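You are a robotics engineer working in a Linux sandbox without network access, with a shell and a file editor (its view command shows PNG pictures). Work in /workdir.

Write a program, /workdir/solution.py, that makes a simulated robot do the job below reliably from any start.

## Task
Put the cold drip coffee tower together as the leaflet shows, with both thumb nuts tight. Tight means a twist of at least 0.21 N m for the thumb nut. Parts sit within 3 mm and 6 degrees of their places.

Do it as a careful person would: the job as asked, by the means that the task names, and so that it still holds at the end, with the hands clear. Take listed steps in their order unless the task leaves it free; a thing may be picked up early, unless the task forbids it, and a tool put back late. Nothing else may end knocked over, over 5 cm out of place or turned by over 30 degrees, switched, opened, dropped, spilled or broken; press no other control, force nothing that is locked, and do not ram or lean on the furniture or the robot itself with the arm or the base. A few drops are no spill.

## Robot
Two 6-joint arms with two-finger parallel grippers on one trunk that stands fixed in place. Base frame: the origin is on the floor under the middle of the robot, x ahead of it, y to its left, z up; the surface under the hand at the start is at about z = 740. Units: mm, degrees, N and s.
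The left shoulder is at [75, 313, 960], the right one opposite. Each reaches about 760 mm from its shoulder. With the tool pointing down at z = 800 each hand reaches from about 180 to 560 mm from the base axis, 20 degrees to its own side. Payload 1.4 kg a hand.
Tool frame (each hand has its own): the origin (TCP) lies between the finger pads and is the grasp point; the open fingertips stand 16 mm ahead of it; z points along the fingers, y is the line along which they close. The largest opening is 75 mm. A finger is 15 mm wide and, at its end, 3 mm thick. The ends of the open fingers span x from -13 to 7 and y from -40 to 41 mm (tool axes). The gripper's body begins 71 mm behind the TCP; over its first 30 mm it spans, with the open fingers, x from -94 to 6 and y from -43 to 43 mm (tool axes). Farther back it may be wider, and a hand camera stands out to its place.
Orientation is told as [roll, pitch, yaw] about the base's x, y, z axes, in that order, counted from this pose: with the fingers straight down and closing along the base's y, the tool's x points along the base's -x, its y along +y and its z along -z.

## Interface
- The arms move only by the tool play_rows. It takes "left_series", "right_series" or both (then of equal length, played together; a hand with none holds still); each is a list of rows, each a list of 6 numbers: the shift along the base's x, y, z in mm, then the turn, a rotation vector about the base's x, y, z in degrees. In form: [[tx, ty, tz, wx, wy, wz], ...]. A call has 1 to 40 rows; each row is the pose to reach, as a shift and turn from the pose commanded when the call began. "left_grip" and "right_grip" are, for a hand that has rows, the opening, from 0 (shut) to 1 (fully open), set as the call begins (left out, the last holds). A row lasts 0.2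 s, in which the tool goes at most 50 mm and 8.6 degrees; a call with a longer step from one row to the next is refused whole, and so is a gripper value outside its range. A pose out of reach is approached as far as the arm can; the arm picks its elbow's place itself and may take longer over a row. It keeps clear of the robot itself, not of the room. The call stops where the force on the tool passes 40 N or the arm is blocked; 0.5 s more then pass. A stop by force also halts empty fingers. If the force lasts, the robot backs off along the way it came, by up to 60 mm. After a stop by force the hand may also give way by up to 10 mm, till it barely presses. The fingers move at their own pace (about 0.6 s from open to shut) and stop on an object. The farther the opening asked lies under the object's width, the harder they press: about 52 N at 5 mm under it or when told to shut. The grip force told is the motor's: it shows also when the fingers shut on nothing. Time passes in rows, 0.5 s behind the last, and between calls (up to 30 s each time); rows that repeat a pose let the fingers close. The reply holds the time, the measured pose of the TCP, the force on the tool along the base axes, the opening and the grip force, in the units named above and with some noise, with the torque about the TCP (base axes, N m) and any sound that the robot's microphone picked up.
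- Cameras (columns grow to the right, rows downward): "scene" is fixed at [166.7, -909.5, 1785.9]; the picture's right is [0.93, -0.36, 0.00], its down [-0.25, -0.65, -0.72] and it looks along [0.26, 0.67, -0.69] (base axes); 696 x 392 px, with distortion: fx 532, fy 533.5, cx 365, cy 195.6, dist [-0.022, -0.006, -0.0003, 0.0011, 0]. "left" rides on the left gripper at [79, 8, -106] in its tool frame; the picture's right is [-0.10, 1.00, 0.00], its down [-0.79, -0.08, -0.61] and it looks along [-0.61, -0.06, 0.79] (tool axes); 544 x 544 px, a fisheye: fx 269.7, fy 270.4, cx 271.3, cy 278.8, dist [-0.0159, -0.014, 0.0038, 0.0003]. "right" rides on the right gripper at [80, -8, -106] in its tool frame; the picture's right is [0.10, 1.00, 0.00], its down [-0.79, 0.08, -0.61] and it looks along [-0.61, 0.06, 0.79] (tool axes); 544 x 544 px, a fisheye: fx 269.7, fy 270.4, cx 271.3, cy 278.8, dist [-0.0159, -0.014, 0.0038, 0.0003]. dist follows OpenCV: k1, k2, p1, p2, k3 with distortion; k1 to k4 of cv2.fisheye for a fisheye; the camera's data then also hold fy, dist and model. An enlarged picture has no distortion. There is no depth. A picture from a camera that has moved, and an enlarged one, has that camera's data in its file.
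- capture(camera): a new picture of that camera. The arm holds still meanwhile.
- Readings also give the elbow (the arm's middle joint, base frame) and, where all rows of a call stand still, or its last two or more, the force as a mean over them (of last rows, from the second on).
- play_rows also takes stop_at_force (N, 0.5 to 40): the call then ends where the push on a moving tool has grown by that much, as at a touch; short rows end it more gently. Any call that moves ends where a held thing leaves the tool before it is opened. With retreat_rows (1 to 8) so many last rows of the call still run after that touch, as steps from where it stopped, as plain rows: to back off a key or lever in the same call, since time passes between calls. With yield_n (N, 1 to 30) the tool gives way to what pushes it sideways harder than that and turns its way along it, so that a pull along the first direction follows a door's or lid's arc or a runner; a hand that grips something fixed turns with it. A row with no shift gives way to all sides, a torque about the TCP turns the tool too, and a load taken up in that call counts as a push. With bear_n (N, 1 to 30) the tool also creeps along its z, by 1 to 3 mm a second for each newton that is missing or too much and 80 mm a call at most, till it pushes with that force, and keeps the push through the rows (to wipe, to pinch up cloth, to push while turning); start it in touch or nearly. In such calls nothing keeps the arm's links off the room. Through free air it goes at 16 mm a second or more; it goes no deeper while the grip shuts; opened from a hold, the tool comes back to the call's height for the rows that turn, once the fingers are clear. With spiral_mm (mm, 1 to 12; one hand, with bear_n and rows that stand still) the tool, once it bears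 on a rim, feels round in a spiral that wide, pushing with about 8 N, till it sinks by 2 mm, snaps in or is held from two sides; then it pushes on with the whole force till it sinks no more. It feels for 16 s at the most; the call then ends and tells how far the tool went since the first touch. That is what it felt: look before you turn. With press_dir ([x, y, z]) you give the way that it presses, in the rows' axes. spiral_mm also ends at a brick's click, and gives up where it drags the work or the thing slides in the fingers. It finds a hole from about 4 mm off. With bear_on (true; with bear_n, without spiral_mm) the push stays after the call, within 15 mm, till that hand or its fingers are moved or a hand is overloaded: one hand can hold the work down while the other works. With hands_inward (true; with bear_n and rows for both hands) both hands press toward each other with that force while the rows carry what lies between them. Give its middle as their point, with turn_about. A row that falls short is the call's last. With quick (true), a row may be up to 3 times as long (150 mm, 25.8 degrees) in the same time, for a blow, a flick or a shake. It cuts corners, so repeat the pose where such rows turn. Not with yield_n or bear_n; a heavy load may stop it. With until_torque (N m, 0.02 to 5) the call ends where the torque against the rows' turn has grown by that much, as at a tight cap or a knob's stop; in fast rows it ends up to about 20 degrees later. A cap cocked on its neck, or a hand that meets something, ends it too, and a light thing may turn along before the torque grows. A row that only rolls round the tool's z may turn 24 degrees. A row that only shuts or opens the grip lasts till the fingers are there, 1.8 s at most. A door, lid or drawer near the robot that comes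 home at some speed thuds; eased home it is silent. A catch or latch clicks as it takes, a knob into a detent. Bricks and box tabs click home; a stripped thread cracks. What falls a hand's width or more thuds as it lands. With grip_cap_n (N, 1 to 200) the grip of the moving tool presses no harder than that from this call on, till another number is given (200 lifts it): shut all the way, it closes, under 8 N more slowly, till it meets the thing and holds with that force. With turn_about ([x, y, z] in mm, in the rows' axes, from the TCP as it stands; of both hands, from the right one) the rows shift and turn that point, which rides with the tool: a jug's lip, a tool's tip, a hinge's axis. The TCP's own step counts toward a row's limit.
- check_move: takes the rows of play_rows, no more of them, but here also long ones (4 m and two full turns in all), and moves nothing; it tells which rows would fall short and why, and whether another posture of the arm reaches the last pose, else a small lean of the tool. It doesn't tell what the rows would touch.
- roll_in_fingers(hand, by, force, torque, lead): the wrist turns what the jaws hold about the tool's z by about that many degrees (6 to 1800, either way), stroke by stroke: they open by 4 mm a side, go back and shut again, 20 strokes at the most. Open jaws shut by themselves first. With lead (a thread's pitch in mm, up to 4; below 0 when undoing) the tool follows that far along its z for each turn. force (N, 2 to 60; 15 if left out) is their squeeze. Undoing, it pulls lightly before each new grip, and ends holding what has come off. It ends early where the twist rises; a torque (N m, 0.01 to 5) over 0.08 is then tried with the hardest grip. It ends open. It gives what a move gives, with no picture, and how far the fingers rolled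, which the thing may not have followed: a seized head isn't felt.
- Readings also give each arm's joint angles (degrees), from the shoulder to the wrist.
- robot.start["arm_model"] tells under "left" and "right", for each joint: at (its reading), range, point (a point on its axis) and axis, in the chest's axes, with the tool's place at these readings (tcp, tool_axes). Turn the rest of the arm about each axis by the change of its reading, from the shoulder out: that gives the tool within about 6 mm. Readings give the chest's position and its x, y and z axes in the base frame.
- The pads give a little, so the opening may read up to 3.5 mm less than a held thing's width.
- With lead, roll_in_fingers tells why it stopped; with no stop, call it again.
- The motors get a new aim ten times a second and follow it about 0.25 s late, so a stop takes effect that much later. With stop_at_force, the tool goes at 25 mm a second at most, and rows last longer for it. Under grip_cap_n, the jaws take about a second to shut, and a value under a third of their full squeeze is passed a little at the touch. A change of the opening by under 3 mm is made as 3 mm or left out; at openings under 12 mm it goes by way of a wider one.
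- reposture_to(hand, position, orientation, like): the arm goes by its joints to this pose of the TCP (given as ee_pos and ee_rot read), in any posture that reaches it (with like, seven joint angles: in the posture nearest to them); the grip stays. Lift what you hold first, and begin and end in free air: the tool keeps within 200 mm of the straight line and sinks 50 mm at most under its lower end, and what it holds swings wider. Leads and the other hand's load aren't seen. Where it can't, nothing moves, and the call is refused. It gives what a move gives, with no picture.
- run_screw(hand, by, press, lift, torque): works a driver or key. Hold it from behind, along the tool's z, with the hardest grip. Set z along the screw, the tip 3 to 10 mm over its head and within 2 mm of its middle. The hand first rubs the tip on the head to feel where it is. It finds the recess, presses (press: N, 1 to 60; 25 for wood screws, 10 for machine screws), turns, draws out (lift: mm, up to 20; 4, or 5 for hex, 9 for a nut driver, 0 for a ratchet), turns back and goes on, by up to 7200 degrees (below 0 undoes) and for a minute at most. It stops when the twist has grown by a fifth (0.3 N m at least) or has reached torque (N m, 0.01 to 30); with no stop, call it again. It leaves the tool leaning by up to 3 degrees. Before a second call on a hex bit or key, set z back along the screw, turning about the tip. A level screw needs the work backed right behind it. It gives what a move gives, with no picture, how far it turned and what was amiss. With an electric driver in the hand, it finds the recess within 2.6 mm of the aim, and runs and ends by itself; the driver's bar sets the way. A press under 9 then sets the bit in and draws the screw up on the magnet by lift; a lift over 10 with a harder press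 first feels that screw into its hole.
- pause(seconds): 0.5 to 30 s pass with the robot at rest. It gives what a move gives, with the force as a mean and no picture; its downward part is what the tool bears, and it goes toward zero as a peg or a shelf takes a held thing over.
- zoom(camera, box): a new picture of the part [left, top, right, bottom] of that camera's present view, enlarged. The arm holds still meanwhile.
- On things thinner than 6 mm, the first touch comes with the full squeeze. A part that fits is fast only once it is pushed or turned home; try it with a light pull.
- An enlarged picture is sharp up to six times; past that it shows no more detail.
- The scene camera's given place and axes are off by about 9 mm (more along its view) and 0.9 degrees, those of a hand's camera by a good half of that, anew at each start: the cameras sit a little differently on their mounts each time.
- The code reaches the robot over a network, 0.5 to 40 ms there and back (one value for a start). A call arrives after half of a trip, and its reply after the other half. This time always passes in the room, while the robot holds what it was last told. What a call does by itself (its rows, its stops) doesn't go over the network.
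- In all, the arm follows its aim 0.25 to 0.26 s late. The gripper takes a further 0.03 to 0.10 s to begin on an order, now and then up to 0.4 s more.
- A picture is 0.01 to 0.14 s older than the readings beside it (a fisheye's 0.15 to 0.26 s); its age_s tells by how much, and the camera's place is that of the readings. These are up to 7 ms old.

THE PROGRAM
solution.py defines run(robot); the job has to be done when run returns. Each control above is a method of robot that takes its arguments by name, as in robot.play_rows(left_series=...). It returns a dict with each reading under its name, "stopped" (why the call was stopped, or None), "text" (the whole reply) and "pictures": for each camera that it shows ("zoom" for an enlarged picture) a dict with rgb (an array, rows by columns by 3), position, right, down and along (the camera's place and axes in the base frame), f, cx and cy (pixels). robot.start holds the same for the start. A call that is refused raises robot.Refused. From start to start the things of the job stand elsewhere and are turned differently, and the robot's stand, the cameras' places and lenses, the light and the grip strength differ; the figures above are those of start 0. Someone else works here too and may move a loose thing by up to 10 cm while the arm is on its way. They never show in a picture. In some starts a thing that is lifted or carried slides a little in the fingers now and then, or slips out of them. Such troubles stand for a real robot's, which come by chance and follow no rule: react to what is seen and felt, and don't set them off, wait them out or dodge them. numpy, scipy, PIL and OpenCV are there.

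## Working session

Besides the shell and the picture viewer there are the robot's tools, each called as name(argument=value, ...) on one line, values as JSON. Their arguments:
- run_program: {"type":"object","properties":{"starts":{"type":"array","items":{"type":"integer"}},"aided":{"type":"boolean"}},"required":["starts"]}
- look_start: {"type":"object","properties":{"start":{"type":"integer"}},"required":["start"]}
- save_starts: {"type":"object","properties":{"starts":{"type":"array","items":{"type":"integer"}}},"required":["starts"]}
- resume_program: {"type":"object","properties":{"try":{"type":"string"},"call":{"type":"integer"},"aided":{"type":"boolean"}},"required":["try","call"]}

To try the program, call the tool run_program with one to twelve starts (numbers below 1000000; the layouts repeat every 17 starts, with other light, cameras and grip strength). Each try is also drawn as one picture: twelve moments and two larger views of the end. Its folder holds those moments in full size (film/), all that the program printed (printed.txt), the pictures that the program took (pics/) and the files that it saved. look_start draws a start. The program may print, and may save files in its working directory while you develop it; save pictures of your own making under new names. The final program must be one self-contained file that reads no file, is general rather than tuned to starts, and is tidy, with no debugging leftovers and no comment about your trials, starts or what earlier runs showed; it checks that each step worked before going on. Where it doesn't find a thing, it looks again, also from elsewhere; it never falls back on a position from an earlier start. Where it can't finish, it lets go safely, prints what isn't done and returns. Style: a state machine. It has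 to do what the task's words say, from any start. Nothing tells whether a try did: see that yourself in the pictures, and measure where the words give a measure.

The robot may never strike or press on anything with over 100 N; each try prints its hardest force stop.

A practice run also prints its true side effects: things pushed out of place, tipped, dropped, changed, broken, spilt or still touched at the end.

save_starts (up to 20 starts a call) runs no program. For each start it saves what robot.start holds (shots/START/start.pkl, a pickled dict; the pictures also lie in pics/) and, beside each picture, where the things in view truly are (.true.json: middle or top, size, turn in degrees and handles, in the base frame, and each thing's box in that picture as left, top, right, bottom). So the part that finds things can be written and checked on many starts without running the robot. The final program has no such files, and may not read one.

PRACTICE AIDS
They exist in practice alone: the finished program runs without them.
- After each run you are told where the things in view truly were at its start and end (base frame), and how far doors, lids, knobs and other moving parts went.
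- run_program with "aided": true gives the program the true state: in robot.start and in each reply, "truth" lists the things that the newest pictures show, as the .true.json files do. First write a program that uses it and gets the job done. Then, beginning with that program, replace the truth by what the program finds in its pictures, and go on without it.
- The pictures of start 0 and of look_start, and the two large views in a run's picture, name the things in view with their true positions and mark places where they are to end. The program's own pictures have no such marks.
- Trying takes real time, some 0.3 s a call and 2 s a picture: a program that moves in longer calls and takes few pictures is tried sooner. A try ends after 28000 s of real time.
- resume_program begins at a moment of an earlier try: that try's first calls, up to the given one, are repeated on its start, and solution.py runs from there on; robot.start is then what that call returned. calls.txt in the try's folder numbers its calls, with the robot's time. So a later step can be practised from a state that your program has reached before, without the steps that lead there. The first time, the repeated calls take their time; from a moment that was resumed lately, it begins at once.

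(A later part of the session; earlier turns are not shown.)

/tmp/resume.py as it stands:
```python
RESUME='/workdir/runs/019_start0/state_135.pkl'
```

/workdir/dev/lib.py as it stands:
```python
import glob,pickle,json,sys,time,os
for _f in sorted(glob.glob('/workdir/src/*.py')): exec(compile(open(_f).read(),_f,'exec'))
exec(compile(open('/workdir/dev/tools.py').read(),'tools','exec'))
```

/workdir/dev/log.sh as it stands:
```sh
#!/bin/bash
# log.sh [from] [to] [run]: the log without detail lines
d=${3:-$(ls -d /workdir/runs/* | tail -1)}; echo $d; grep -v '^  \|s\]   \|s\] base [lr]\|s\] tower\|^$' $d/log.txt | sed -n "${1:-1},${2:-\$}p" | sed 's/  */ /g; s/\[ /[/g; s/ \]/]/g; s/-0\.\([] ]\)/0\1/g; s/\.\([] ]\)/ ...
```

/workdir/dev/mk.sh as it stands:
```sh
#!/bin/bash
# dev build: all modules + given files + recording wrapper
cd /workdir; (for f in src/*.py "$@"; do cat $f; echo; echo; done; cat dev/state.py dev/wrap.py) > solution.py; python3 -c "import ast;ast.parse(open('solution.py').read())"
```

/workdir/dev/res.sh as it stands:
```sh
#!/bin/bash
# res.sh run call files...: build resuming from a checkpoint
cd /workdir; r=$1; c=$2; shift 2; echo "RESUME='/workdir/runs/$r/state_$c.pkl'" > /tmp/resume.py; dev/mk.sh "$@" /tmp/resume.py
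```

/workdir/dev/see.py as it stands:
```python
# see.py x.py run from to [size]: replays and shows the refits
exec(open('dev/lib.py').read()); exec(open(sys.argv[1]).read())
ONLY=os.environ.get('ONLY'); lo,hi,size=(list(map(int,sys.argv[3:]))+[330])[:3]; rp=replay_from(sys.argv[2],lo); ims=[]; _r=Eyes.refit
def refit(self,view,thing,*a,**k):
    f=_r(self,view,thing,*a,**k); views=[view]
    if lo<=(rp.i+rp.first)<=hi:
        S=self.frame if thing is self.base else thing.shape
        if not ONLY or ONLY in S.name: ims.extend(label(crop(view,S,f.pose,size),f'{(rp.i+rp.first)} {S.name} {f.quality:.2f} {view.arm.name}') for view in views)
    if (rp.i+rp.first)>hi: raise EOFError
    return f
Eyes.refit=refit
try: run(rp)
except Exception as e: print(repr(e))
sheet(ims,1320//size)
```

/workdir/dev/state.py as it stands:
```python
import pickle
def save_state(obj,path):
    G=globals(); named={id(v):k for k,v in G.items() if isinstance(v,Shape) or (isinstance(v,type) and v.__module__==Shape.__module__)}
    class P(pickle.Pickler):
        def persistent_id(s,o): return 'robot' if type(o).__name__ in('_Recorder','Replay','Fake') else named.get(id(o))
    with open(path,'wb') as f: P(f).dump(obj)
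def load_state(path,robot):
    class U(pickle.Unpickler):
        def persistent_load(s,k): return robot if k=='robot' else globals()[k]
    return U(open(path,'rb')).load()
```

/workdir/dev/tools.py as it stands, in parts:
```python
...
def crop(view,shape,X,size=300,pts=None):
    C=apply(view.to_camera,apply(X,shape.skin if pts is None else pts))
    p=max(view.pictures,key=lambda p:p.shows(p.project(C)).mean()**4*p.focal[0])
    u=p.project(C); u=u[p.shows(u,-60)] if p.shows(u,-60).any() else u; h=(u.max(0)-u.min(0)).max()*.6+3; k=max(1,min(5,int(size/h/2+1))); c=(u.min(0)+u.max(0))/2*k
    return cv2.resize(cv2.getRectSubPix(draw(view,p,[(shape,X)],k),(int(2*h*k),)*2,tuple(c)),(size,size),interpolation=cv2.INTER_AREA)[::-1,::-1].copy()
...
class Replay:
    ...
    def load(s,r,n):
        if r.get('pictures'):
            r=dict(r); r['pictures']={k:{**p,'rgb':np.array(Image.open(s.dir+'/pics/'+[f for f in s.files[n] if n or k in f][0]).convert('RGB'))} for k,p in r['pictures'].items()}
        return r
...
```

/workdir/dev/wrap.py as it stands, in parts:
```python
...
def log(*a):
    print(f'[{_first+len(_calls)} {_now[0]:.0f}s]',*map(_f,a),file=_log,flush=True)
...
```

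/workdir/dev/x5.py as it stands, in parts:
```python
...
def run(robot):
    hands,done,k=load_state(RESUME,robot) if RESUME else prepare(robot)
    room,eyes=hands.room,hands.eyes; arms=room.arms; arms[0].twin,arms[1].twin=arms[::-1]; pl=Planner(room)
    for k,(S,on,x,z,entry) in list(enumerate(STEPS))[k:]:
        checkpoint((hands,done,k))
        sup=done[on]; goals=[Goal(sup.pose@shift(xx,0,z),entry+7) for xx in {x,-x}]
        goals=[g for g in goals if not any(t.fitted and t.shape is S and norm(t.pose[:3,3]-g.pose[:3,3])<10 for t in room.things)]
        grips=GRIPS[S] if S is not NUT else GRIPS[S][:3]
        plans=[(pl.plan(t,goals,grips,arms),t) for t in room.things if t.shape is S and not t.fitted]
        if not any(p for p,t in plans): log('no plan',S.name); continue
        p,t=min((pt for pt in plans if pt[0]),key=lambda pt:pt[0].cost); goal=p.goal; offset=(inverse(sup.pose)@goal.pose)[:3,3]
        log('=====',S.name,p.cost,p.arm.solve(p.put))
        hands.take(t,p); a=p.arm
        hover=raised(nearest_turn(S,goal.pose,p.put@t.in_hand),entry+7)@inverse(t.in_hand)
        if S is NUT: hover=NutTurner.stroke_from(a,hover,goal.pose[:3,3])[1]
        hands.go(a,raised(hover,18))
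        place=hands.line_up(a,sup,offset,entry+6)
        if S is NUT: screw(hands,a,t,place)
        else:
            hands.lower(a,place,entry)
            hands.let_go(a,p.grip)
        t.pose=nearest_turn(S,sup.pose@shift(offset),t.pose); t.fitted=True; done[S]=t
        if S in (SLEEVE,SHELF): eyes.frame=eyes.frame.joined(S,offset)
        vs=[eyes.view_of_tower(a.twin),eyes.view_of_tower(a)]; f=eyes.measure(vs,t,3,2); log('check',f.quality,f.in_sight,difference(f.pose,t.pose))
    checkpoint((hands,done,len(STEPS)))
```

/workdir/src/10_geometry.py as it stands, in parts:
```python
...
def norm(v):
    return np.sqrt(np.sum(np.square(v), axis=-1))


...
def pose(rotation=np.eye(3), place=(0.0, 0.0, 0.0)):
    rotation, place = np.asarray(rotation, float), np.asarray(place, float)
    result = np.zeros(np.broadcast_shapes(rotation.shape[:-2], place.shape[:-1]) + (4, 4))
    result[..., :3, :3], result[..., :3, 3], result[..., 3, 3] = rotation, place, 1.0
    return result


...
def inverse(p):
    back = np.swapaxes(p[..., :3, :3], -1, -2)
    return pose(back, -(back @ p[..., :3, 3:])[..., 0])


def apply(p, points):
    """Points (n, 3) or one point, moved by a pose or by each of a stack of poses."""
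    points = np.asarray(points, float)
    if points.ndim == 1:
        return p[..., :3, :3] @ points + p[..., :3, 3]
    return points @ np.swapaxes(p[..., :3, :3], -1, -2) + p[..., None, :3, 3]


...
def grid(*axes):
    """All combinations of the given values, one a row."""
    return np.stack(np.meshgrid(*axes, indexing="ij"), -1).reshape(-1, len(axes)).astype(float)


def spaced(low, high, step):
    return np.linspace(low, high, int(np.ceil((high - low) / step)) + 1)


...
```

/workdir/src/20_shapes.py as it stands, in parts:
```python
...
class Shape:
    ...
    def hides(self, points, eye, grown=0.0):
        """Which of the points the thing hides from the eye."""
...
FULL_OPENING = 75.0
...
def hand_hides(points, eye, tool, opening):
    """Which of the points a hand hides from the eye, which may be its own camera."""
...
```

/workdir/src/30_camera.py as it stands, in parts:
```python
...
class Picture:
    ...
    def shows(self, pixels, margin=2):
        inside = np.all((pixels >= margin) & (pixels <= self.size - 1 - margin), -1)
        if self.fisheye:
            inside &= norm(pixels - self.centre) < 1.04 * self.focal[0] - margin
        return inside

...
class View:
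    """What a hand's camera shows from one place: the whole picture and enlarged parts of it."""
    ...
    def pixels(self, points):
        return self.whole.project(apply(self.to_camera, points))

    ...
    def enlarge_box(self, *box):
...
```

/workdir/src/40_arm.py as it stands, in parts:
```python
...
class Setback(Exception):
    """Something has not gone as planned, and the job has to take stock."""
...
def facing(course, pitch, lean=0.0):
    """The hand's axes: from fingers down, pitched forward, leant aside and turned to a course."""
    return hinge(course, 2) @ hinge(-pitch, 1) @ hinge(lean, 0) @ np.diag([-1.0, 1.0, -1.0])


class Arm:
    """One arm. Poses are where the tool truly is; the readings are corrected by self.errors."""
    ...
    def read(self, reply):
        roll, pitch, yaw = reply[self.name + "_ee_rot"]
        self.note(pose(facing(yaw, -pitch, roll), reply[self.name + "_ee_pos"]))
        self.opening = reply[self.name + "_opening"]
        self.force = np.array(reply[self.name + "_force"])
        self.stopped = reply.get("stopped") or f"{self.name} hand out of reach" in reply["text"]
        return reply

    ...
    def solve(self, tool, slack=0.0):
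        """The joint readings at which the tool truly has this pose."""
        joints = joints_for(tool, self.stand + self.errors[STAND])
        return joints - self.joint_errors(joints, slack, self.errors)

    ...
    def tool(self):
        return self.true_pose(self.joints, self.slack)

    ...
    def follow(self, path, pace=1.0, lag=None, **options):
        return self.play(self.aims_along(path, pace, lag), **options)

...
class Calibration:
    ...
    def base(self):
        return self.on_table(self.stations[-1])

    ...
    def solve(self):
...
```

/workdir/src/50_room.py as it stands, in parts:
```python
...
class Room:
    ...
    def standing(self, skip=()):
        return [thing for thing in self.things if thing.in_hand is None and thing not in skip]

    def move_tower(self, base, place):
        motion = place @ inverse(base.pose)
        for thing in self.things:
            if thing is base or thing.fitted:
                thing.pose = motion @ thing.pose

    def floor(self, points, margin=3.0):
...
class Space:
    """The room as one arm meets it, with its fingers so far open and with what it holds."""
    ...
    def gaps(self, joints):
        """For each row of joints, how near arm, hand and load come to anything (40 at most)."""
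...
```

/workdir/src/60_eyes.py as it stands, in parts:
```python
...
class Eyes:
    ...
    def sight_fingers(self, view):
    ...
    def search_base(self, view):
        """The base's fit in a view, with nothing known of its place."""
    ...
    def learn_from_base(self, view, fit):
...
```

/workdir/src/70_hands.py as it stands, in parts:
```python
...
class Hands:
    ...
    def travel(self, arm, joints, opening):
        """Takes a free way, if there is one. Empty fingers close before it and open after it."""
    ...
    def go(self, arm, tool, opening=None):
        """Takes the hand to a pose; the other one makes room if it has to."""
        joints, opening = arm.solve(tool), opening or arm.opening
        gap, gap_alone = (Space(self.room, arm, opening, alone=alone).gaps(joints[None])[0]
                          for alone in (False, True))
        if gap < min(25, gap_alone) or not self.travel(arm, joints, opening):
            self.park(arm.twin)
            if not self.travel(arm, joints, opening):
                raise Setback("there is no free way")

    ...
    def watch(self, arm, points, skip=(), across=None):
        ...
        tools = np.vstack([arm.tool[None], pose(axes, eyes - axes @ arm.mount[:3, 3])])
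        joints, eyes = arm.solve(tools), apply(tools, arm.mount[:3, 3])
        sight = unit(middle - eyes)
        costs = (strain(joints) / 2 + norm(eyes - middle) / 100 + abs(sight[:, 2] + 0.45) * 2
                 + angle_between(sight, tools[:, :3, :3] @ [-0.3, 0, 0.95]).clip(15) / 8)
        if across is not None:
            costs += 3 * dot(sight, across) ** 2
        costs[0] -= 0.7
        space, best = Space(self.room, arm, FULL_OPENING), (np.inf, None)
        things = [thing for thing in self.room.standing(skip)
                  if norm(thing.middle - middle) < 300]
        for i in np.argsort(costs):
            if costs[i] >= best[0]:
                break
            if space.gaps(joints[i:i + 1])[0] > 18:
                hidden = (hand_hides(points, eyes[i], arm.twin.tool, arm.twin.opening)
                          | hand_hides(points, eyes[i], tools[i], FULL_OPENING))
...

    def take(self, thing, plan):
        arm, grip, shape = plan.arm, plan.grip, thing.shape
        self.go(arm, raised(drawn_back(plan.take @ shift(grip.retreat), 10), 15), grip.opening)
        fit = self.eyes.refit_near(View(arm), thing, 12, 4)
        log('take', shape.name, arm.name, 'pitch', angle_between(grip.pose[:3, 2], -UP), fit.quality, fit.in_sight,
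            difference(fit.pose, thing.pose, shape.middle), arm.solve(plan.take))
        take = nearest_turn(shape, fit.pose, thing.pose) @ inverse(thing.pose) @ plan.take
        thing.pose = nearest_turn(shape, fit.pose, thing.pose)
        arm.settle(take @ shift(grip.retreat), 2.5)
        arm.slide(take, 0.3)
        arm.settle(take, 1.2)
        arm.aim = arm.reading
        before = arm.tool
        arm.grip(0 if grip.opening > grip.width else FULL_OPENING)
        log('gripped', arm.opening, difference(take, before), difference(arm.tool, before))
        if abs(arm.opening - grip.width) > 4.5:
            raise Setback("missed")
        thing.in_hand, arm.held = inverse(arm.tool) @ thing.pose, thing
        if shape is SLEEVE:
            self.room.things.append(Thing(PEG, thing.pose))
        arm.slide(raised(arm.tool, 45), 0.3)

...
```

resume_program(try="019_start0", call=135, aided=true)

```text
start 0: the program ran to its end; ended at 183 s after 26 calls; force stops 0; side effects: drip pillar3 is still touched; picture: runs/027_start0/film.png
truly, at the start (base frame, mm): dripper base middle [457.0, -9.0, 853.0], turned 156.0 degrees; pillar sleeve middle [468.0, 311.0, 791.0], turned -89.0 degrees; pillar sleeve middle [451.0, -326.0, 791.0], turned -88.0 degrees; dripper shelf middle [708.0, 332.0, 753.0], turned 107.0 degrees; pillar sleeve middle [469.0, 241.0, 791.0], turned -89.0 degrees; pillar sleeve middle [449.0, -256.0, 791.0], turned -88.0 degrees; dripper shelf middle [569.0, 243.0, 754.0], turned -90.0 degrees; small carafe middle [560.0, -350.0, 781.0], turned -39.0 degrees; filter cup middle [541.0, -180.0, 776.0], turned -85.0 degrees; coffee sieve middle [589.0, -251.0, 772.0], turned -88.0 degrees; dripper tank middle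 [665.0, -161.0, 789.0], turned -121.0 degrees; knobbed lid middle [506.0, -262.0, 763.0], turned 4.0 degrees; thumb nut middle [447.0, 177.0, 756.0], turned 152.0 degrees; thumb nut middle [650.0, -234.0, 756.0], turned -11.0 degrees; dripper cup board middle [549.0, -253.0, 753.0], turned -88.0 degrees
truly, at the end (base frame, mm): dripper base middle [334.0, 7.0, 853.0], turned 94.0 degrees; pillar sleeve middle [468.0, 311.0, 791.0], turned -89.0 degrees; pillar sleeve middle [451.0, -326.0, 791.0], turned -88.0 degrees; dripper shelf middle [708.0, 332.0, 753.0], turned 107.0 degrees; pillar sleeve middle [339.0, 12.0, 1009.0], turned -110.0 degrees; pillar sleeve middle [449.0, -256.0, 791.0], turned -88.0 degrees; dripper shelf middle [569.0, 243.0, 754.0], turned -90.0 degrees; small carafe middle [335.0, 7.0, 795.0], turned -36.0 degrees; filter cup middle [541.0, -180.0, 776.0], turned -85.0 degrees; coffee sieve middle [589.0, -251.0, 772.0], turned -88.0 degrees; dripper tank middle [665.0, -161.0, 789.0], turned -121.0 degrees; knobbed lid middle [506.0, -262.0, 763.0], turned 4.0 degrees; thumb nut middle [447.0, 177.0, 756.0], turned 152.0 degrees; thumb nut middle [650.0, -234.0, 756.0], turned -11.0 degrees; dripper frame board middle [569.0, 243.0, 753.0], turned -89.0 degrees; dripper cup board middle [549.0, -253.0, 753.0], turned -88.0 degrees
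<run_path>.Setback: the left hand was stopped
```

```bash
cd /workdir; grep -v "^  " runs/027_start0/log.txt | sed -n 4,12p | cut -c1-200; grep -n "def trust" -A12 src/30_camera.py | head -5
```

```text
[147 169s] watch right [6.32, 58] [ 146.2 -223.5 1111.7] 111.69
[155 175s] tower right 0.73 0.87 [ 1.  -0.5 -0.6  0.3  0.3  0.4]
[155 175s] base right 0.73 0.87 [323.2   6.6  93.4] [ 0.9 -0.4 -0.3  0.2  0.2  0.2]
[158 175s] tower left 0.78 0.35 [-0.2 -2.3 -6.   0.2  0.  -0. ]
[158 175s] base left 0.78 0.35 [322.5   7.   93.4] [ 0.9 -2.7 -4.5  0.1 -0.   0. ]
[160 175s] held [0.78, 0.77] [0.71, 0.67] [-0.1  0.6  0.7  0.4  0.6] [ 0.1 -0.1 -0.1] [ 0.6  2.8 -0.8] 17.7
[160 175s] line up [   9.3 -392.6   -8.5   -1.   -52.3   -0. ]
[161 183s] Traceback (most recent call last):
<run_path>.Setback: the left hand was stopped
218:def trust(shape, view, fit):
219-    """The firmness of a fit, which is surest across the line of sight."""
220-    sight, axis = apply(fit.pose, shape.middle) - view.eye, fit.pose[:3, 2]
221-    floor = within([0.15, 0.15, 0.015 * norm(sight)], [0.5, 0.5, 0.2], turn_onto(UP, unit(sight)))
222-    if shape.round:
```

```bash
cd /workdir; python3 - <<'E'
p='src/70_hands.py'; s=open(p).read()
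s=s.replace("if gap < min(25, gap_alone) or","if gap < min(15, gap_alone) or")
a=s.index("        space, best = Space(self.room, arm, FULL_OPENING), (np.inf, None)"); b=s.index("    def take(")
s=s[:a]+'''        space, ranked = Space(self.room, arm, FULL_OPENING), []
        things = [thing for thing in self.room.standing(skip) if norm(thing.middle - middle) < 300]
        for i in np.argsort(costs):
            if costs[i] == np.inf or (len(ranked) > 3 and costs[i] > min(ranked)[0]):
                break
            if space.gaps(joints[i:i + 1])[0] > 14:
                hidden = (hand_hides(points, eyes[i], arm.twin.tool, arm.twin.opening)
                          | hand_hides(points, eyes[i], tools[i], FULL_OPENING))
                for thing in things:
                    own = inverse(thing.pose)
                    hidden |= thing.shape.hides(apply(own, points), apply(own, eyes[i]))
                ranked.append((costs[i] + 5 * hidden.mean(), i))
        for cost, i in sorted(ranked)[:4]:
            if i == 0 or self.travel(arm, joints[i], FULL_OPENING):
                log('  watch', arm.name, cost, eyes[i])
                return
        raise Setback("there is no place to look from")

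'''+s[b:]
open(p,'w').write(s)
E
dev/res.sh 019_start0 135 dev/x3.py dev/x5.py
```

```text
(no output)
```

resume_program(try="019_start0", call=135, aided=true)

```text
start 0: the program ran to its end; ended at 505 s after 417 calls; force stops 0; side effects: drip sieve is still touched; picture: runs/028_start0/film.png
truly, at the start (base frame, mm): dripper base middle [457.0, -9.0, 853.0], turned 156.0 degrees; pillar sleeve middle [468.0, 311.0, 791.0], turned -89.0 degrees; pillar sleeve middle [451.0, -326.0, 791.0], turned -88.0 degrees; dripper shelf middle [708.0, 332.0, 753.0], turned 107.0 degrees; pillar sleeve middle [469.0, 241.0, 791.0], turned -89.0 degrees; pillar sleeve middle [449.0, -256.0, 791.0], turned -88.0 degrees; dripper shelf middle [569.0, 243.0, 754.0], turned -90.0 degrees; small carafe middle [560.0, -350.0, 781.0], turned -39.0 degrees; filter cup middle [541.0, -180.0, 776.0], turned -85.0 degrees; coffee sieve middle [589.0, -251.0, 772.0], turned -88.0 degrees; dripper tank middle [665.0, -161.0, 789.0], turned -121.0 degrees; knobbed lid middle [506.0, -262.0, 763.0], turned 4.0 degrees; thumb nut middle [447.0, 177.0, 756.0], turned 152.0 degrees; thumb nut middle [650.0, -234.0, 756.0], turned -11.0 degrees; dripper cup board middle [549.0, -253.0, 753.0], turned -88.0 degrees
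truly, at the end (base frame, mm): dripper base middle [333.0, 6.0, 853.0], turned 95.0 degrees; pillar sleeve middle [327.0, 78.0, 805.0], turned -142.0 degrees; pillar sleeve middle [451.0, -326.0, 791.0], turned -88.0 degrees; dripper shelf middle [708.0, 332.0, 753.0], turned 107.0 degrees; pillar sleeve middle [339.0, -65.0, 805.0], turned -179.0 degrees; pillar sleeve middle [449.0, -256.0, 791.0], turned -88.0 degrees; dripper shelf middle [333.0, 6.0, 854.0], turned -85.0 degrees; small carafe middle [333.0, 7.0, 795.0], turned -36.0 degrees; filter cup middle [334.0, 7.0, 866.0], turned -94.0 degrees; coffee sieve middle [335.0, 9.0, 888.0], turned -27.0 degrees; dripper tank middle [665.0, -161.0, 789.0], turned -121.0 degrees; knobbed lid middle [506.0, -262.0, 763.0], turned 4.0 degrees; thumb nut middle [447.0, 177.0, 756.0], turned 152.0 degrees; thumb nut middle [650.0, -234.0, 756.0], turned -11.0 degrees; dripper frame board middle [569.0, 243.0, 753.0], turned -89.0 degrees; dripper cup board middle [549.0, -253.0, 753.0], turned -88.0 degrees
<run_path>.Setback: stuck
```

```bash
cd /workdir; dev/log.sh 1 | grep -v "line up\|held" | cut -c1-140 | head -70
```

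```text
/workdir/runs/028_start0
[135 0s] ===== sleeve 7.19 [-47.6 31.5 142.6 -66.7 16.8 3.1]
[139 153s] take sleeve left pitch 72.0 0.71 1.0 [6.2 0.1 -4.7 -0.1 0.8 -0.1] [-23.8 31.5 148.3 -66.8 -43.6 -20.1]
[142 158s] gripped 17.7 [0 0.1 0.9 0.1 -0.2 0] [0.5 -0.2 -0.4 0.1 -0.1 -0.2]
[202 205s] stirred [-0.6 -0.3 -19.5] [-0.6 1.2 0.3 0.2 0.2 -0.1]
[207 220s] stirred [-1.1 2 -68.7] [1 1.1 -1.2 0.6 0.2 0.2]
[212 231s] seated [-4.1 1.3 -0.4] [1 3.1 -4 1.2 0.3 0.8] [0.3 -0.4 0.2]
[224 234s] check 0.81 0.89 [1.3 -0.1 -0.2 -0.3 0.3 0]
[224 234s] ===== sleeve 7.41 [-19.9 21.7 158.7 -61.9 50.2 21.3]
[228 244s] take sleeve left pitch 72.0 0.77 1.0 [2.5 1.1 -3.2 -0.2 -1 -1.6] [16.3 31.4 149 -67.2 41.1 14.2]
[231 249s] gripped 18.5 [-0.5 0.4 0.4 -0.1 0.3 0.2] [0 -0.1 -0.1 0 0 0]
[293 289s] seated [-2.4 -0.1 -0.5] [-0.3 2 -2.9 0.4 0.4 0.7] [0.4 -2 0.2]
[305 292s] check 0.81 0.84 [0.2 -1.2 0.8 0 -0.1 -0.1]
[305 292s] ===== shelf 4.16 [-49.8 21.6 104.5 32.5 -10.6 -25.4]
[309 297s] take shelf left pitch 22.0 0.78 0.99 [5.5 -0.4 -4.1 -0.1 -0.3 -0.6] [-5.9 51.7 78.5 28.3 7 19.6]
[313 307s] gripped 28.1 [-0.2 0.6 1 0.1 -0.1 0.1] [0.8 0.6 -0.3 0.2 -0.3 0.1]
[362 352s] stirred [0 0 -10.6] [-1 -0.3 -2.7 0.6 0.1 -0.2]
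[368 364s] seated [-0.1 -1 0] [-1.2 0.5 -3.5 0.3 0.6 0.1] [-3.3 4.2 2.3]
[380 366s] check 0.83 0.58 [0.2 0.5 0.4 -0.1 -0.2 0.2]
[380 366s] ===== filter cup 4.67 [55.6 19 104.3 32.6 23.8 47]
[384 372s] take filter cup right pitch 30.0 0.7 1.0 [-0.4 -1.8 -3 0.2 -0.3 -9] [15.1 38.8 97.6 9.6 0.7 -0.1]
[388 379s] gripped 50.4 [0 0.6 0.4 -0.1 0.1 -0.1] [1.2 -1.2 1 -0.4 -0.1 -0.5]
[408 393s] support 0.82 0.79 [-0.3 0.2 0.2 0 -0.1 0.1]
[425 400s] support 0.83 0.67 [-0.3 0.1 0.4 0 -0.2 0.1]
[440 404s] support 0.82 0.66 [-0.2 0 0.4 0 -0.2 0.2]
[448 416s] seated [-1.1 0.7 -0.3] [-0.7 -1.4 -3.2 -0.3 0 0.3] [0.9 1.6 0.2]
[460 419s] check 0.78 0.53 [1 0.4 0.5 -0.3 0.1 0]
[460 419s] ===== sieve 5.42 [51.1 11.4 108.3 26.2 4 5.7]
[464 425s] take sieve right pitch 30.0 0.75 1.0 [-1.4 -2 -4.7 -0.3 0 -3.9] [8.5 45.9 83.2 19.2 13.6 23.2]
[467 430s] gripped 12.5 [0.4 0.6 -0.3 0.1 0.1 -0.2] [0.2 -0.5 -0.5 0.1 0.1 -0.1]
[486 443s] support 0.77 0.74 [1.3 0.9 0.1 -0.2 0.4 -0.3]
[502 449s] support 0.79 0.63 [2 1.1 0.5 -0.2 0.3 -0.2]
[516 452s] support 0.53 0.62 [2.4 -0.7 1.2 0.1 -0.1 0.2]
[530 455s] support 0.34 0.55 [0.3 -0.2 -1 0 0.1 0]
[540 474s] stirred [-1.9 1.7 -0.6] [0.2 -1 -2.1 -0.4 0.2 0]
[548 492s] stirred [-4.4 3.7 -25.3] [-1.6 -3 -6.7 -1 0.9 0]
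[551 504s] stirred [-5.2 4.2 -25.2] [-2.3 -3.7 -6.8 -1.1 1.2 -0.1]
[552 505s] Traceback (most recent call last):
<run_path>.Setback: stuck
```

```bash
cd /workdir; sed -n '/===== sieve/,$p' runs/028_start0/log.txt | grep -v "^  \|base [lr]" | sed 's/  */ /g; s/\[ /[/g; s/ \]/]/g; s/-0\.\([] ]\)/0\1/g; s/\.\([] ]\)/\1/g' | cut -c1-125 | grep -v tower | sed -n 4,30p; ONLY= python3 dev/see.py dev/x3.py 028_start0 480 531 220 2>&1 | tail -1
```

```text
[474 443s] watch left 5.81 [141.5 209.2 1024.9]
[484 443s] held [0.69, 0.8] [0.69, 0.54] [0.9 0 1 -0.8 -0.1] [-0.3 0 -0.8] [-0.9 1.3 0.9] 12.5
[486 443s] support 0.77 0.74 [1.3 0.9 0.1 -0.2 0.4 -0.3]
[486 443s] line up [-3.3 3.6 -22.8 0.6 0.2 0]
[500 449s] held [0.69, 0.7] [0.68, 0.53] [0.9 -0.5 0.1 -0.5 -0.7] [-0.1 0.1 -0.5] [-1.3 1.8 1.5] 12.5
[502 449s] support 0.79 0.63 [2 1.1 0.5 -0.2 0.3 -0.2]
[502 449s] line up [-0.8 0.1 0.3 -0.2 0.2 0]
[514 452s] held [0.62, 0.66] [0.78, 0.54] [3.5 -0.3 0.8 0.3 -0.6] [-1.9 -1.8 1.3] [-4.8 5.6 3.5] 12.5
[516 452s] support 0.53 0.62 [2.4 -0.7 1.2 0.1 -0.1 0.2]
[516 452s] line up [-1.8 -2.4 -0.3 -0.2 -0.4 0]
[528 455s] held [0.36, 0.39] [0.7, 0.59] [2.6 1.9 1.5 1.4 -1.4] [-2.9 -1.8 -1.1] [5.5 -4.6 0.5] 12.5
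[530 455s] support 0.34 0.55 [0.3 -0.2 -1 0 0.1 0]
[530 455s] line up [-2.6 -2.7 -1.7 -1.6 1.2 0]
[536 462s] down 3 [-1 1.8 3.9] [-0.5 0.1 -1 0 0 0.1] [-0.9 -0.2 0.3] 12.5
[537 463s] down 0 [-1.5 2.1 3.8] [-0.7 -0.5 -3.8 -0.2 0.2 0] [0.9 2.2 0.9] 12.5
[538 464s] down -4 [-2.2 2.3 3.4] [-1.1 -1.5 -7.4 -0.6 0.6 0] [1.9 2.2 5.1] 12.5
[539 466s] down 5.41 [-0.5 1.4 5.9] [0.4 0.3 -0.4 -0.1 0.1 0.1] [-0.5 -1.1 -1] 12.5
[540 474s] stirred [-1.9 1.7 -0.6] [0.2 -1 -2.1 -0.4 0.2 0]
[541 475s] down -4 [-2.8 0.9 -1.6] [0.8 -1.7 -2.6 -0.5 0.3 -0.1] [-1.2 -2.3 -1.1] 12.5
[542 477s] down -9 [-1.8 1.7 -5] [0.5 -2 -4.2 -0.9 0.6 -0.2] [0.6 2 0.4] 12.5
[543 478s] down -14 [-2 1.8 -12.1] [0.2 -1 -2.1 -0.5 0.4 -0.1] [0.2 0.8 0.1] 12.5
[544 479s] down -19 [-2.2 2 -15.4] [0.4 -1.3 -3.8 -0.6 0.5 0] [-0.5 0.8 1.2] 12.5
[545 481s] down -26 [-2.1 2 -21.9] [0.4 -1 -4.4 -0.7 0.6 0] [-1.1 -0.7 0.8] 12.5
[546 482s] down -35 [-5 3.8 -25.6] [-1.4 -3.6 -9.8 -1.3 1.1 0] [-0.5 0.5 4.5] 12.5
[547 484s] down -23.63 [-2 1.8 -22.9] [0.2 -0.9 -0.9 -0.5 0.4 -0.2] [-2.2 -3 -1.2] 12.5
[548 492s] stirred [-4.4 3.7 -25.3] [-1.6 -3 -6.7 -1 0.9 0]
[549 494s] down -35 [-5.4 4.4 -25.6] [-2.4 -3.7 -9.8 -1.2 1.2 0] [0.5 -0.1 3.1] 12.5
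Setback('stuck')
```

View /workdir/dev/m.png

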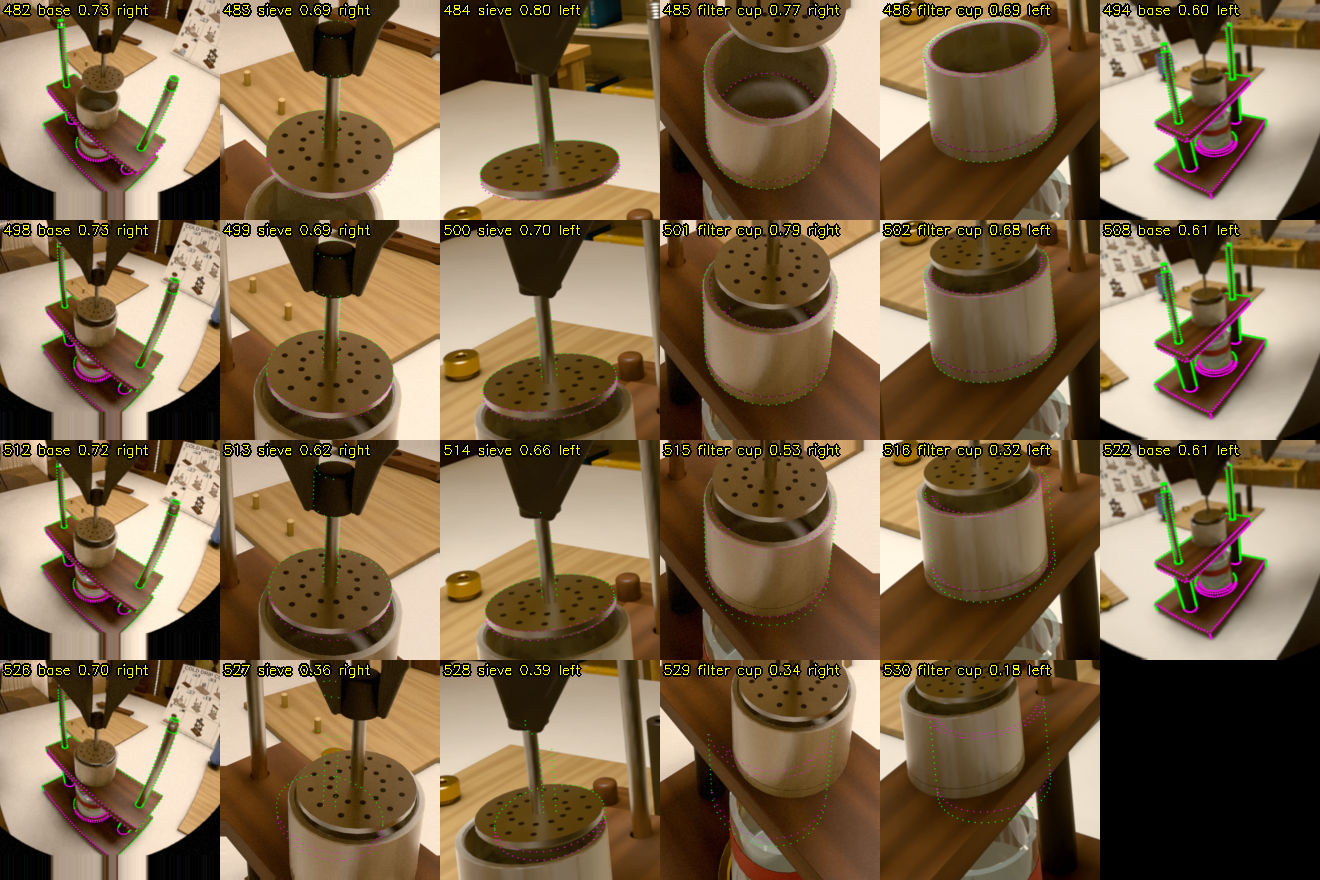

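```bash
cd /workdir; python3 - <<'E'
p='src/50_room.py'; s=open(p).read()
s=s.replace('''        motion = place @ inverse(base.pose)
        for thing in self.things:
            if thing is base or thing.fitted:
                thing.pose = motion @ thing.pose
''','''        motion, base.pose = place @ inverse(base.pose), place
        for thing in self.things:
            if thing.fitted:
                thing.pose = motion @ thing.pose
''')
open(p,'w').write(s)
p='dev/x5.py'; s=open(p).read()
s=s.replace("arms[0].twin,arms[1].twin=arms[::-1];","arms[0].twin,arms[1].twin=arms[::-1]; eyes.base.pose=eyes.calibration.base();")
open(p,'w').write(s)
E
dev/res.sh 019_start0 135 dev/x3.py dev/x5.py
```

```text
(no output)
```

resume_program(try="019_start0", call=135, aided=true)

```text
start 0: the program ran to its end; ended at 1085 s after 958 calls; force stops 0; side effects: none; picture: runs/029_start0/film.png
truly, at the start (base frame, mm): dripper base middle [457.0, -9.0, 853.0], turned 156.0 degrees; pillar sleeve middle [468.0, 311.0, 791.0], turned -89.0 degrees; pillar sleeve middle [451.0, -326.0, 791.0], turned -88.0 degrees; dripper shelf middle [708.0, 332.0, 753.0], turned 107.0 degrees; pillar sleeve middle [469.0, 241.0, 791.0], turned -89.0 degrees; pillar sleeve middle [449.0, -256.0, 791.0], turned -88.0 degrees; dripper shelf middle [569.0, 243.0, 754.0], turned -90.0 degrees; small carafe middle [560.0, -350.0, 781.0], turned -39.0 degrees; filter cup middle [541.0, -180.0, 776.0], turned -85.0 degrees; coffee sieve middle [589.0, -251.0, 772.0], turned -88.0 degrees; dripper tank middle [665.0, -161.0, 789.0], turned -121.0 degrees; knobbed lid middle [506.0, -262.0, 763.0], turned 4.0 degrees; thumb nut middle [447.0, 177.0, 756.0],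 turned 152.0 degrees; thumb nut middle [650.0, -234.0, 756.0], turned -11.0 degrees; dripper cup board middle [549.0, -253.0, 753.0], turned -88.0 degrees
truly, at the end (base frame, mm): dripper base middle [335.0, 7.0, 853.0], turned 94.0 degrees; pillar sleeve middle [331.0, 79.0, 805.0], turned -143.0 degrees; pillar sleeve middle [331.0, 79.0, 903.0], turned -38.0 degrees; dripper shelf middle [335.0, 7.0, 952.0], turned 93.0 degrees; pillar sleeve middle [339.0, -65.0, 805.0], turned -180.0 degrees; pillar sleeve middle [339.0, -65.0, 903.0], turned -58.0 degrees; dripper shelf middle [335.0, 7.0, 854.0], turned -87.0 degrees; small carafe middle [335.0, 9.0, 795.0], turned -37.0 degrees; filter cup middle [336.0, 8.0, 866.0], turned -97.0 degrees; coffee sieve middle [336.0, 10.0, 888.0], turned -28.0 degrees; dripper tank middle [336.0, 7.0, 977.0], turned -72.0 degrees; knobbed lid middle [336.0, 8.0, 1025.0], turned 51.0 degrees; thumb nut middle [330.0, 79.0, 966.0], turned -85.0 degrees; thumb nut middle [650.0, -234.0, 756.0], turned -11.0 degrees
```

```bash
cd /workdir; dev/log.sh 1 | grep -v "line up\|held\|support\|take\|gripped" | cut -c1-130 | head -90
```

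```text
/workdir/runs/029_start0
[135 0s] ===== sleeve 7.19 [-47.6 31.5 142.6 -66.7 16.8 3.1]
[183 202s] seated [-4.2 1 0.5] [0.6 3.6 -5 1.1 0.4 0.7] [-0.1 -1.2 -0.3]
[195 204s] check 0.81 0.89 [1.3 0.7 -0.9 -0.3 0.4 -0.1]
[195 204s] ===== sleeve 7.35 [-19.3 21.3 157.7 -59.8 51.5 22.4]
[275 276s] seated [-1.7 -0.8 -1.3] [0.2 2.1 -1.8 0.3 0.3 0.2] [-0.1 -0.8 -1.5]
[287 279s] check 0.77 0.8 [0.2 -1.4 0.6 0.1 0 0.3]
[287 279s] ===== shelf 4.16 [-49.5 21.9 104.6 32.2 -9.9 -24.3]
[360 345s] stirred [0.9 -0.5 -5.1] [-0.3 -0.7 1 0 0.2 -0.1]
[368 360s] seated [0.4 -2 0.4] [-1.8 -0.4 -3.4 0.1 0.7 -0.1] [0.6 -2.2 2.6]
[380 363s] check 0.83 0.58 [0.2 0.3 0.2 0 -0.2 0.1]
[380 363s] ===== filter cup 4.69 [55.4 19.6 103.5 33.2 24 47.9]
[443 407s] seated [-1.4 0.4 0.6] [0.2 -1.8 -3.7 -0.1 0.1 -0.2] [0.4 -0.4 1.5]
[455 410s] check 0.82 0.47 [1.1 0.5 0 -0.4 0 -0.1]
[455 410s] ===== sieve 5.43 [51.1 12 107.7 26.3 4.5 6.7]
[519 454s] seated [-1.3 0 0.5] [-0.2 -1 -4.1 -0.7 0.3 0] [-0.3 -0.1 1.8]
[531 457s] check 0.78 0.42 [1.6 2.7 -0.8 0 0.2 -0.1]
[531 457s] ===== sleeve 4.71 [41.4 -10.8 135.9 2.8 -1.4 -1.3]
[581 501s] seated [0.5 -0.2 -0.3] [-0.1 -0.6 -3.2 -0.1 0.2 -0.1] [-1.5 -2.1 4.1]
[593 504s] check 0.71 0.93 [1 0.1 -0.6 -0.4 0.1 -0.8]
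[593 504s] ===== sleeve 5.1 [57.2 8.5 122.7 -11.5 3.3 2.4]
[638 548s] seated [0.8 0 -0.2] [0.1 -0.5 -3.1 -0.3 0.1 0.1] [-0.5 1.2 1.8]
[649 551s] check 0.81 0.93 [0.2 0.4 0.1 0.1 0.1 0.2]
[649 551s] ===== shelf 7.2 [-50.2 -6.4 127.3 5.9 -7.7 -7.4]
[709 618s] seated [-1.1 1.3 0.2] [1.7 1.4 -3.2 0.3 0.3 0.2] [1.1 -1.7 2.6]
[721 620s] check 0.83 0.82 [0.6 -0.2 0.1 0 0.1 0]
[721 620s] ===== thumb nut 5.47 [-39.9 12.3 89.7 66.4 9.9 43.4]
[785 655s] nut down 11 [-0.1 0.8 11.6] [0.7 0 -0.3 0.3 0.1 -0.1] [0.5 -1.4 0.7]
[786 656s] nut down 8 [0.2 0.4 10.6] [1.1 -0.1 -2.5 0.3 0.1 -0.1] [1.6 -2.2 0.3]
[787 657s] nut down 5 [0.3 0.3 8.9] [1.3 -0.3 -3.7 0.4 0.1 -0.1] [0.3 -0.7 -0.2]
[788 658s] nut down 2 [0.4 0.1 7.7] [1.4 -0.8 -5.5 0.5 0.1 -0.1] [0.7 -0.6 2.6]
[798 658s] seen [0.2 0.1 6.7]
[799 661s] stopped play_rows stopped in row 4 (left hand): the torque grew by the amount asked; the commanded pose is now the meas
[799 661s] first 36 False [0.4 -0.1 7.6] [-0.4 0.6 -3.8 0.5 0.5 -0.3] [1.5 -1 0] [21 10 2]
[801 663s] stroke 162
[806 663s] nut at 0.76 0.93 [0.3 1 7.2] 1.34
[810 682s] stroke 0 True 159 [0.2 1.3 0] [-0.2 -1.9 0.4 -0.1 0.1 -0.4] [-1.7 0.6 -0.2] [7 -3 8]
[817 684s] nut at 0.79 1.0 [0.4 1.2 6.6] 1.31
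[821 704s] stroke 1 True 159 [-0.2 0.7 -1.3] [0 -0.8 1.9 -0.5 -0.2 -0.5] [-0.6 0.4 0.5] [1 -3 6]
[828 706s] nut at 0.78 1.0 [0.3 1 6.1] 1.29
[831 730s] stroke 2 True 159 [-0.2 0.9 -0.8] [-0.9 -0.8 1.3 -0.1 0.6 -0.9] [-0.1 0.9 -0.1] [0 11 5]
[838 732s] nut at 0.79 1.0 [0.4 1 5.5] 1.29
[841 754s] stroke 3 True 159 [0.1 0.7 -1.4] [-0.4 -1.6 1.8 -0.4 0.1 -0.6] [-1.1 1.4 -0.4] [-1 -5 3]
[848 756s] nut at 0.79 1.0 [0.4 1.1 5] 1.29
[852 780s] stroke 4 True 159 [-0.2 0.8 -0.7] [-0.5 -1.2 1.1 -0.2 0.5 -0.7] [-1.2 1.2 0.3] [0 1 6]
[859 782s] nut at 0.79 1.0 [0.5 1.1 4.4] 1.3
[862 802s] stroke 5 True 159 [0.3 1.2 0.3] [-0.8 -1.6 0.2 -0.1 0.7 -0.6] [-0.2 0.1 0.2] [3 3 5]
[869 804s] nut at 0.79 1.0 [0.5 1.2 3.9] 1.27
[872 827s] stroke 6 True 159 [0.2 1.1 -1.2] [-1 -1.1 1.6 -0.4 0.3 -0.7] [-0.9 0.3 -0.2] [-3 -13 4]
[879 829s] nut at 0.78 1.0 [0.4 0.9 3.3] 1.34
[883 852s] stroke 7 True 159 [0.5 1.3 -1.5] [-1 -1.5 1.8 -0.1 0.1 -0.1] [-2.2 1 -2.3] [5 -6 7]
[890 854s] nut at 0.77 1.0 [0.5 1 2.8] 1.4
[893 877s] stroke 8 True 159 [0.3 1.4 -0.4] [-0.7 -1.9 1.6 -0.1 0.3 -0.9] [-0.6 0.4 0] [3 13 4]
[900 879s] nut at 0.79 1.0 [0.5 1.1 2.2] 1.3
[903 898s] stroke 9 True 159 [-0.3 0.5 -0.4] [-0.6 -0.7 1 -0.1 0.1 -0.6] [3.1 -1.7 1.9] [-6 -2 6]
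[910 900s] nut at 0.78 1.0 [0.5 1.1 1.7] 1.28
[913 921s] stroke 10 True 159 [-0.3 0.6 -0.2] [-1.1 -1.2 0.2 0.2 0.1 -0.9] [-1.8 0.2 0.1] [0 -8 4]
[920 923s] nut at 0.78 1.0 [0.6 1.2 1.1] 1.29
[923 945s] stroke 11 True 159 [0.1 1 -0.4] [-1.3 -1.4 2.1 0 0.5 -0.7] [0 0.5 0.2] [6 -5 5]
[930 948s] nut at 0.76 1.0 [0.6 1.2 0.6] 1.26
[933 970s] stroke 12 True 159 [0 0.8 -1] [-1.5 -0.9 2.3 0 0.7 -1] [-1.7 1 0.6] [3 5 8]
[940 973s] nut at 0.79 0.92 [1.3 2 0] 1.18
[943 984s] stopped play_rows stopped in row 11 (left hand): the torque grew by the amount asked; the commanded pose is now the mea
[943 984s] stroke 13 False 39 [-3.1 0.7 -0.5] [0 0 0 0 0 0] [-0.5 1.4 -0.3] [5 5 -2]
[945 986s] tighten 0 -4.57 -5.0 [0.1 0.6 0.6] [-24 -9 10]
[946 987s] tighten 1 -10.78 -9.0 [-0.7 0.5 -0.4] [-24 -14 18]
[947 988s] tighten 2 -20.74 -9.27 [-0.1 -0.4 0] [-13 -14 19]
[948 989s] tighten 3 -27.72 -12.27 [-0.1 0.2 0] [-19 -23 20]
[949 990s] tighten 4 -38.1 -11.27 [-2.7 2.5 -0.3] [5 -13 26]
[950 991s] tighten 5 -46.88 -13.27 [-1.1 -0.2 0.6] [-10 -24 30]
[951 992s] tighten 6 -55.07 -15.27 [-0.3 -0.3 -0.2] [0 -17 27]
[952 993s] tighten 7 -62.44 -17.53 [-0.2 0.8 1] [-20 -16 28]
[953 994s] tighten 8 -72.79 -17.54 [-1.3 0.5 0.6] [-4 -15 26]
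[954 995s] tighten 9 -85.14 -15.53 [-0.4 0.7 0] [-3 -10 30]
[955 996s] tighten 10 -95.56 -14.27 [3.5 -2.3 2.6] [4 -5 20]
[956 997s] tighten 11 -102.11 -18.27 [-1.2 0.4 -0.1] [-12 -12 28]
[957 998s] tighten 12 -111.88 -18.54 [-1.2 0.3 -0.5] [-13 -12 28]
[958 998s] tighten 13 -124.14 -16.54 [0.8 -1.4 -0.9] [-18 -12 33]
[959 999s] tighten 14 -129.42 -21.54 [-1 0.4 0.2] [-8 -16 34]
[960 1000s] tighten 15 -143.6 -17.54 [-1.3 1 -0.1] [-8 7 34]
[961 1001s] tighten 16 -153.61 -17.54 [-0.9 -0.3 0.8] [-6 -12 32]
[962 1002s] tighten 17 -160.31 -19.8 [-1.7 0.9 0] [0 -18 34]
[963 1003s] tighten 18 -170.62 -20.53 [-1.2 -0.5 -1.3] [1 -12 34]
[964 1004s] tighten 19 -176.22 -23.8 [-0.5 -0.1 -0.6] [-23 -2 32]
[965 1005s] tighten 20 -190.11 -19.81 [1.5 -1.8 0.1] [-1 -10 38]
[979 1010s] check 0.79 0.92 [0.1 0.8 -0.2 -0.9 0.4 0.1]
[979 1010s] no plan thumb nut
[979 1010s] ===== tank 4.12 [48.7 -5.4 117.1 14.2 -3 -2.6]
[1028 1050s] seated [0.5 0 0] [-0.3 0.5 -3.5 -0.5 0.4 0.1] [-0.4 -0.4 3.1]
[1040 1053s] check 0.78 0.83 [1.7 0.6 -0.1 -0.2 0 -0.7]
```

```bash
cd /workdir
python3 - <<'E'
import pickle
s,c=pickle.load(open('runs/029_start0/calls.pkl','rb'))
for n,kw,r in c[::-1]:
    if not isinstance(r,str) and r.get('truth'):
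        t=[t for t in r['truth'] if 'nut' in t['name']]
        if t: print(t); break
print(c[943-136][2]['text'][-420:])
for i in range(944,967):
    r=c[i-136][2]; print(r['left_moment'][2],r['left_joint angles'][-1],r['left_opening'],r['left_gripper_force'],end=' | ')
E
ls runs/029_start0 | grep -v state | head -20; python3 -c "
from PIL import Image
im=Image.open('runs/029_start0/film.png'); im.crop((0,600,1280,1000)).save('dev/m.png')"
```

```text
[{'name': 'thumb nut', 'centre': [330.0, 79.0, 966.0], 'size': [28.0, 28.0, 16.0], 'yaw': -85.0, 'tilt': 0, 'foot_top_z': [958.0, 974.0]}, {'name': 'thumb nut', 'centre': [650.0, -234.0, 756.0], 'size': [28.0, 28.0, 16.0], 'yaw': -11.0, 'tilt': 0, 'foot_top_z': [748.0, 764.0]}]
0]
right_opening: 74.9
right_gripper_force: 0.0
right_joint angles: [53.3, -40.9, 0.0, 134.1, 22.7, 94.4, 2.8]
right_elbow: [-31.0, -422.9, 1158.8]
left joints allow a turn about the tool's z of: [170.0, -70.0]
chest position: [-0.0, 0.0, 960.2]
chest axes: [[1.0, 0.0, 0.0], [0.0, 1.0, 0.0], [0.0, 0.0, 1.0]]
stopped in row 11 (left hand): the torque grew by the amount asked; the commanded pose is now the measured one
-0.03 43.0 25.2 50.7 | 0.07 42.6 25.2 50.1 | 0.15 41.9 25.2 49.9 | 0.16 40.9 25.2 50.3 | 0.17 40.2 25.2 50.0 | 0.23 39.2 25.2 50.4 | 0.27 38.3 25.2 50.1 | 0.24 37.5 25.2 50.1 | 0.25 36.7 25.2 50.8 | 0.23 35.7 25.2 50.4 | 0.27 34.5 25.2 50.7 | 0.17 33.6 25.2 51.0 | 0.25 32.9 25.2 50.6 | 0.25 31.9 25.2 50.4 | 0.3 30.7 25.2 50.7 | 0.31 30.1 25.2 50.5 | 0.31 28.7 25.2 50.6 | 0.29 27.6 25.2 50.4 | 0.31 27.0 25.2 50.5 | 0.31 25.9 25.2 49.9 | 0.29 25.4 25.2 50.3 | 0.35 24.0 25.2 50.4 | 0.08 24.2 25.2 50.8 | calls.pkl
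calls.txt
film
film.png
from.txt
log.txt
pics
printed.txt
solution.py
```

View /workdir/dev/m.png

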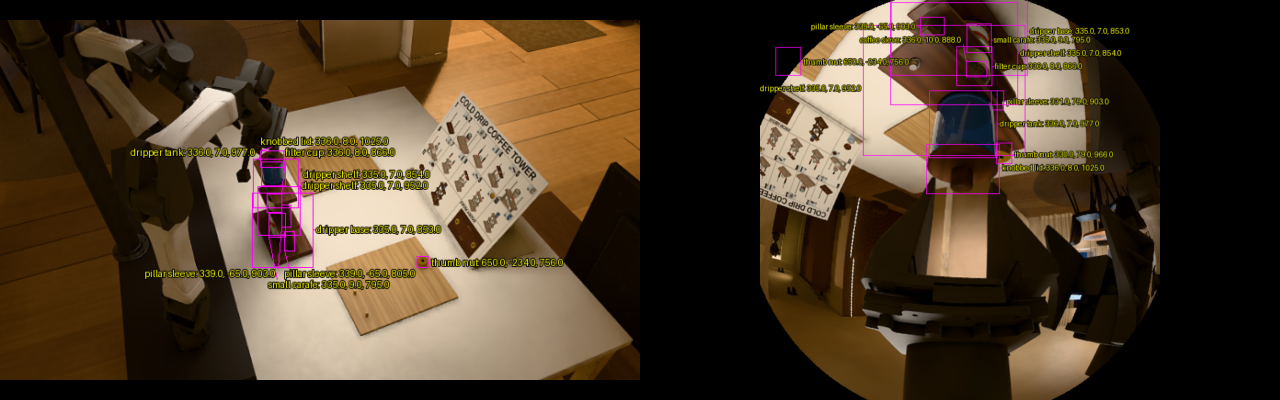

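```bash
cd /workdir; df -h . | tail -1; python3 - <<'E'
import pickle
s,c=pickle.load(open('runs/029_start0/calls.pkl','rb'))
last=None
for i,(n,kw,r) in enumerate(c):
    if not isinstance(r,str) and r.get('truth'):
        t=[t['yaw'] for t in r['truth'] if 'nut' in t['name'] and t['centre'][2]>900]
        if t and t!=last and i+136>915: print(i+136,t,end=' '); last=t
E
cat > dev/x6.py <<'E'
import zlib
def run(robot):
    arms=[Arm(robot,'left'),Arm(robot,'right')]; room=Room(arms); eyes=Eyes(room); views=[]
    for a in arms:
        p=a.tool[:3,3]
        a.follow(np.linspace(a.joints,a.solve(pose(facing(0,20),[p[0]+10,p[1],1025])),12))
    for a in arms:
        for i,(x,y,c,p,z) in enumerate([(345,110,-15,20,1020),(480,170,20,20,1010),(470,450,-20,20,1000),(370,330,0,20,1020)]):
            a.follow(np.linspace(a.joints,a.solve(pose(facing(c*a.side,p),[x,y*a.side,z])),30))
            v=View(a); views.append(v)
            if i==0: eyes.sight_fingers(v)
            f=eyes.search_base(v) if i in (0,3) else None
            if f: eyes.learn_from_base(v,f)
            if i:
                px=v.pixels(grid(spaced(390,790,20),spaced(60,560,20)*a.side,[750,800])); px=px[v.whole.shows(px)]
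                for cell in np.unique((px//130).astype(int),axis=0):
                    if ((px//130).astype(int)==cell).all(1).sum()>6: v.enlarge_box(*(cell*130-4),*(cell*130+134))
    for v in views:
        for p in v.pictures: p.rgb=zlib.crc32(np.ascontiguousarray(p.rgb).tobytes()); p.cache={}
    save_state((room,eyes,views),'survey.pkl')
E
dev/mk.sh dev/x6.py
```

```text
/dev/vda        252G  3.7G   78G   5% /
916 [-97.0] 923 [106.0] 932 [107.0] 933 [-52.0] 943 [-67.0] 947 [-69.0] 949 [-70.0] 950 [-71.0] 951 [-72.0] 952 [-73.0] 953 [-74.0] 954 [-75.0] 955 [-76.0] 957 [-77.0] 958 [-79.0] 960 [-81.0] 961 [-82.0] 963 [-83.0] 964 [-84.0] 965 [-85.0] 
```

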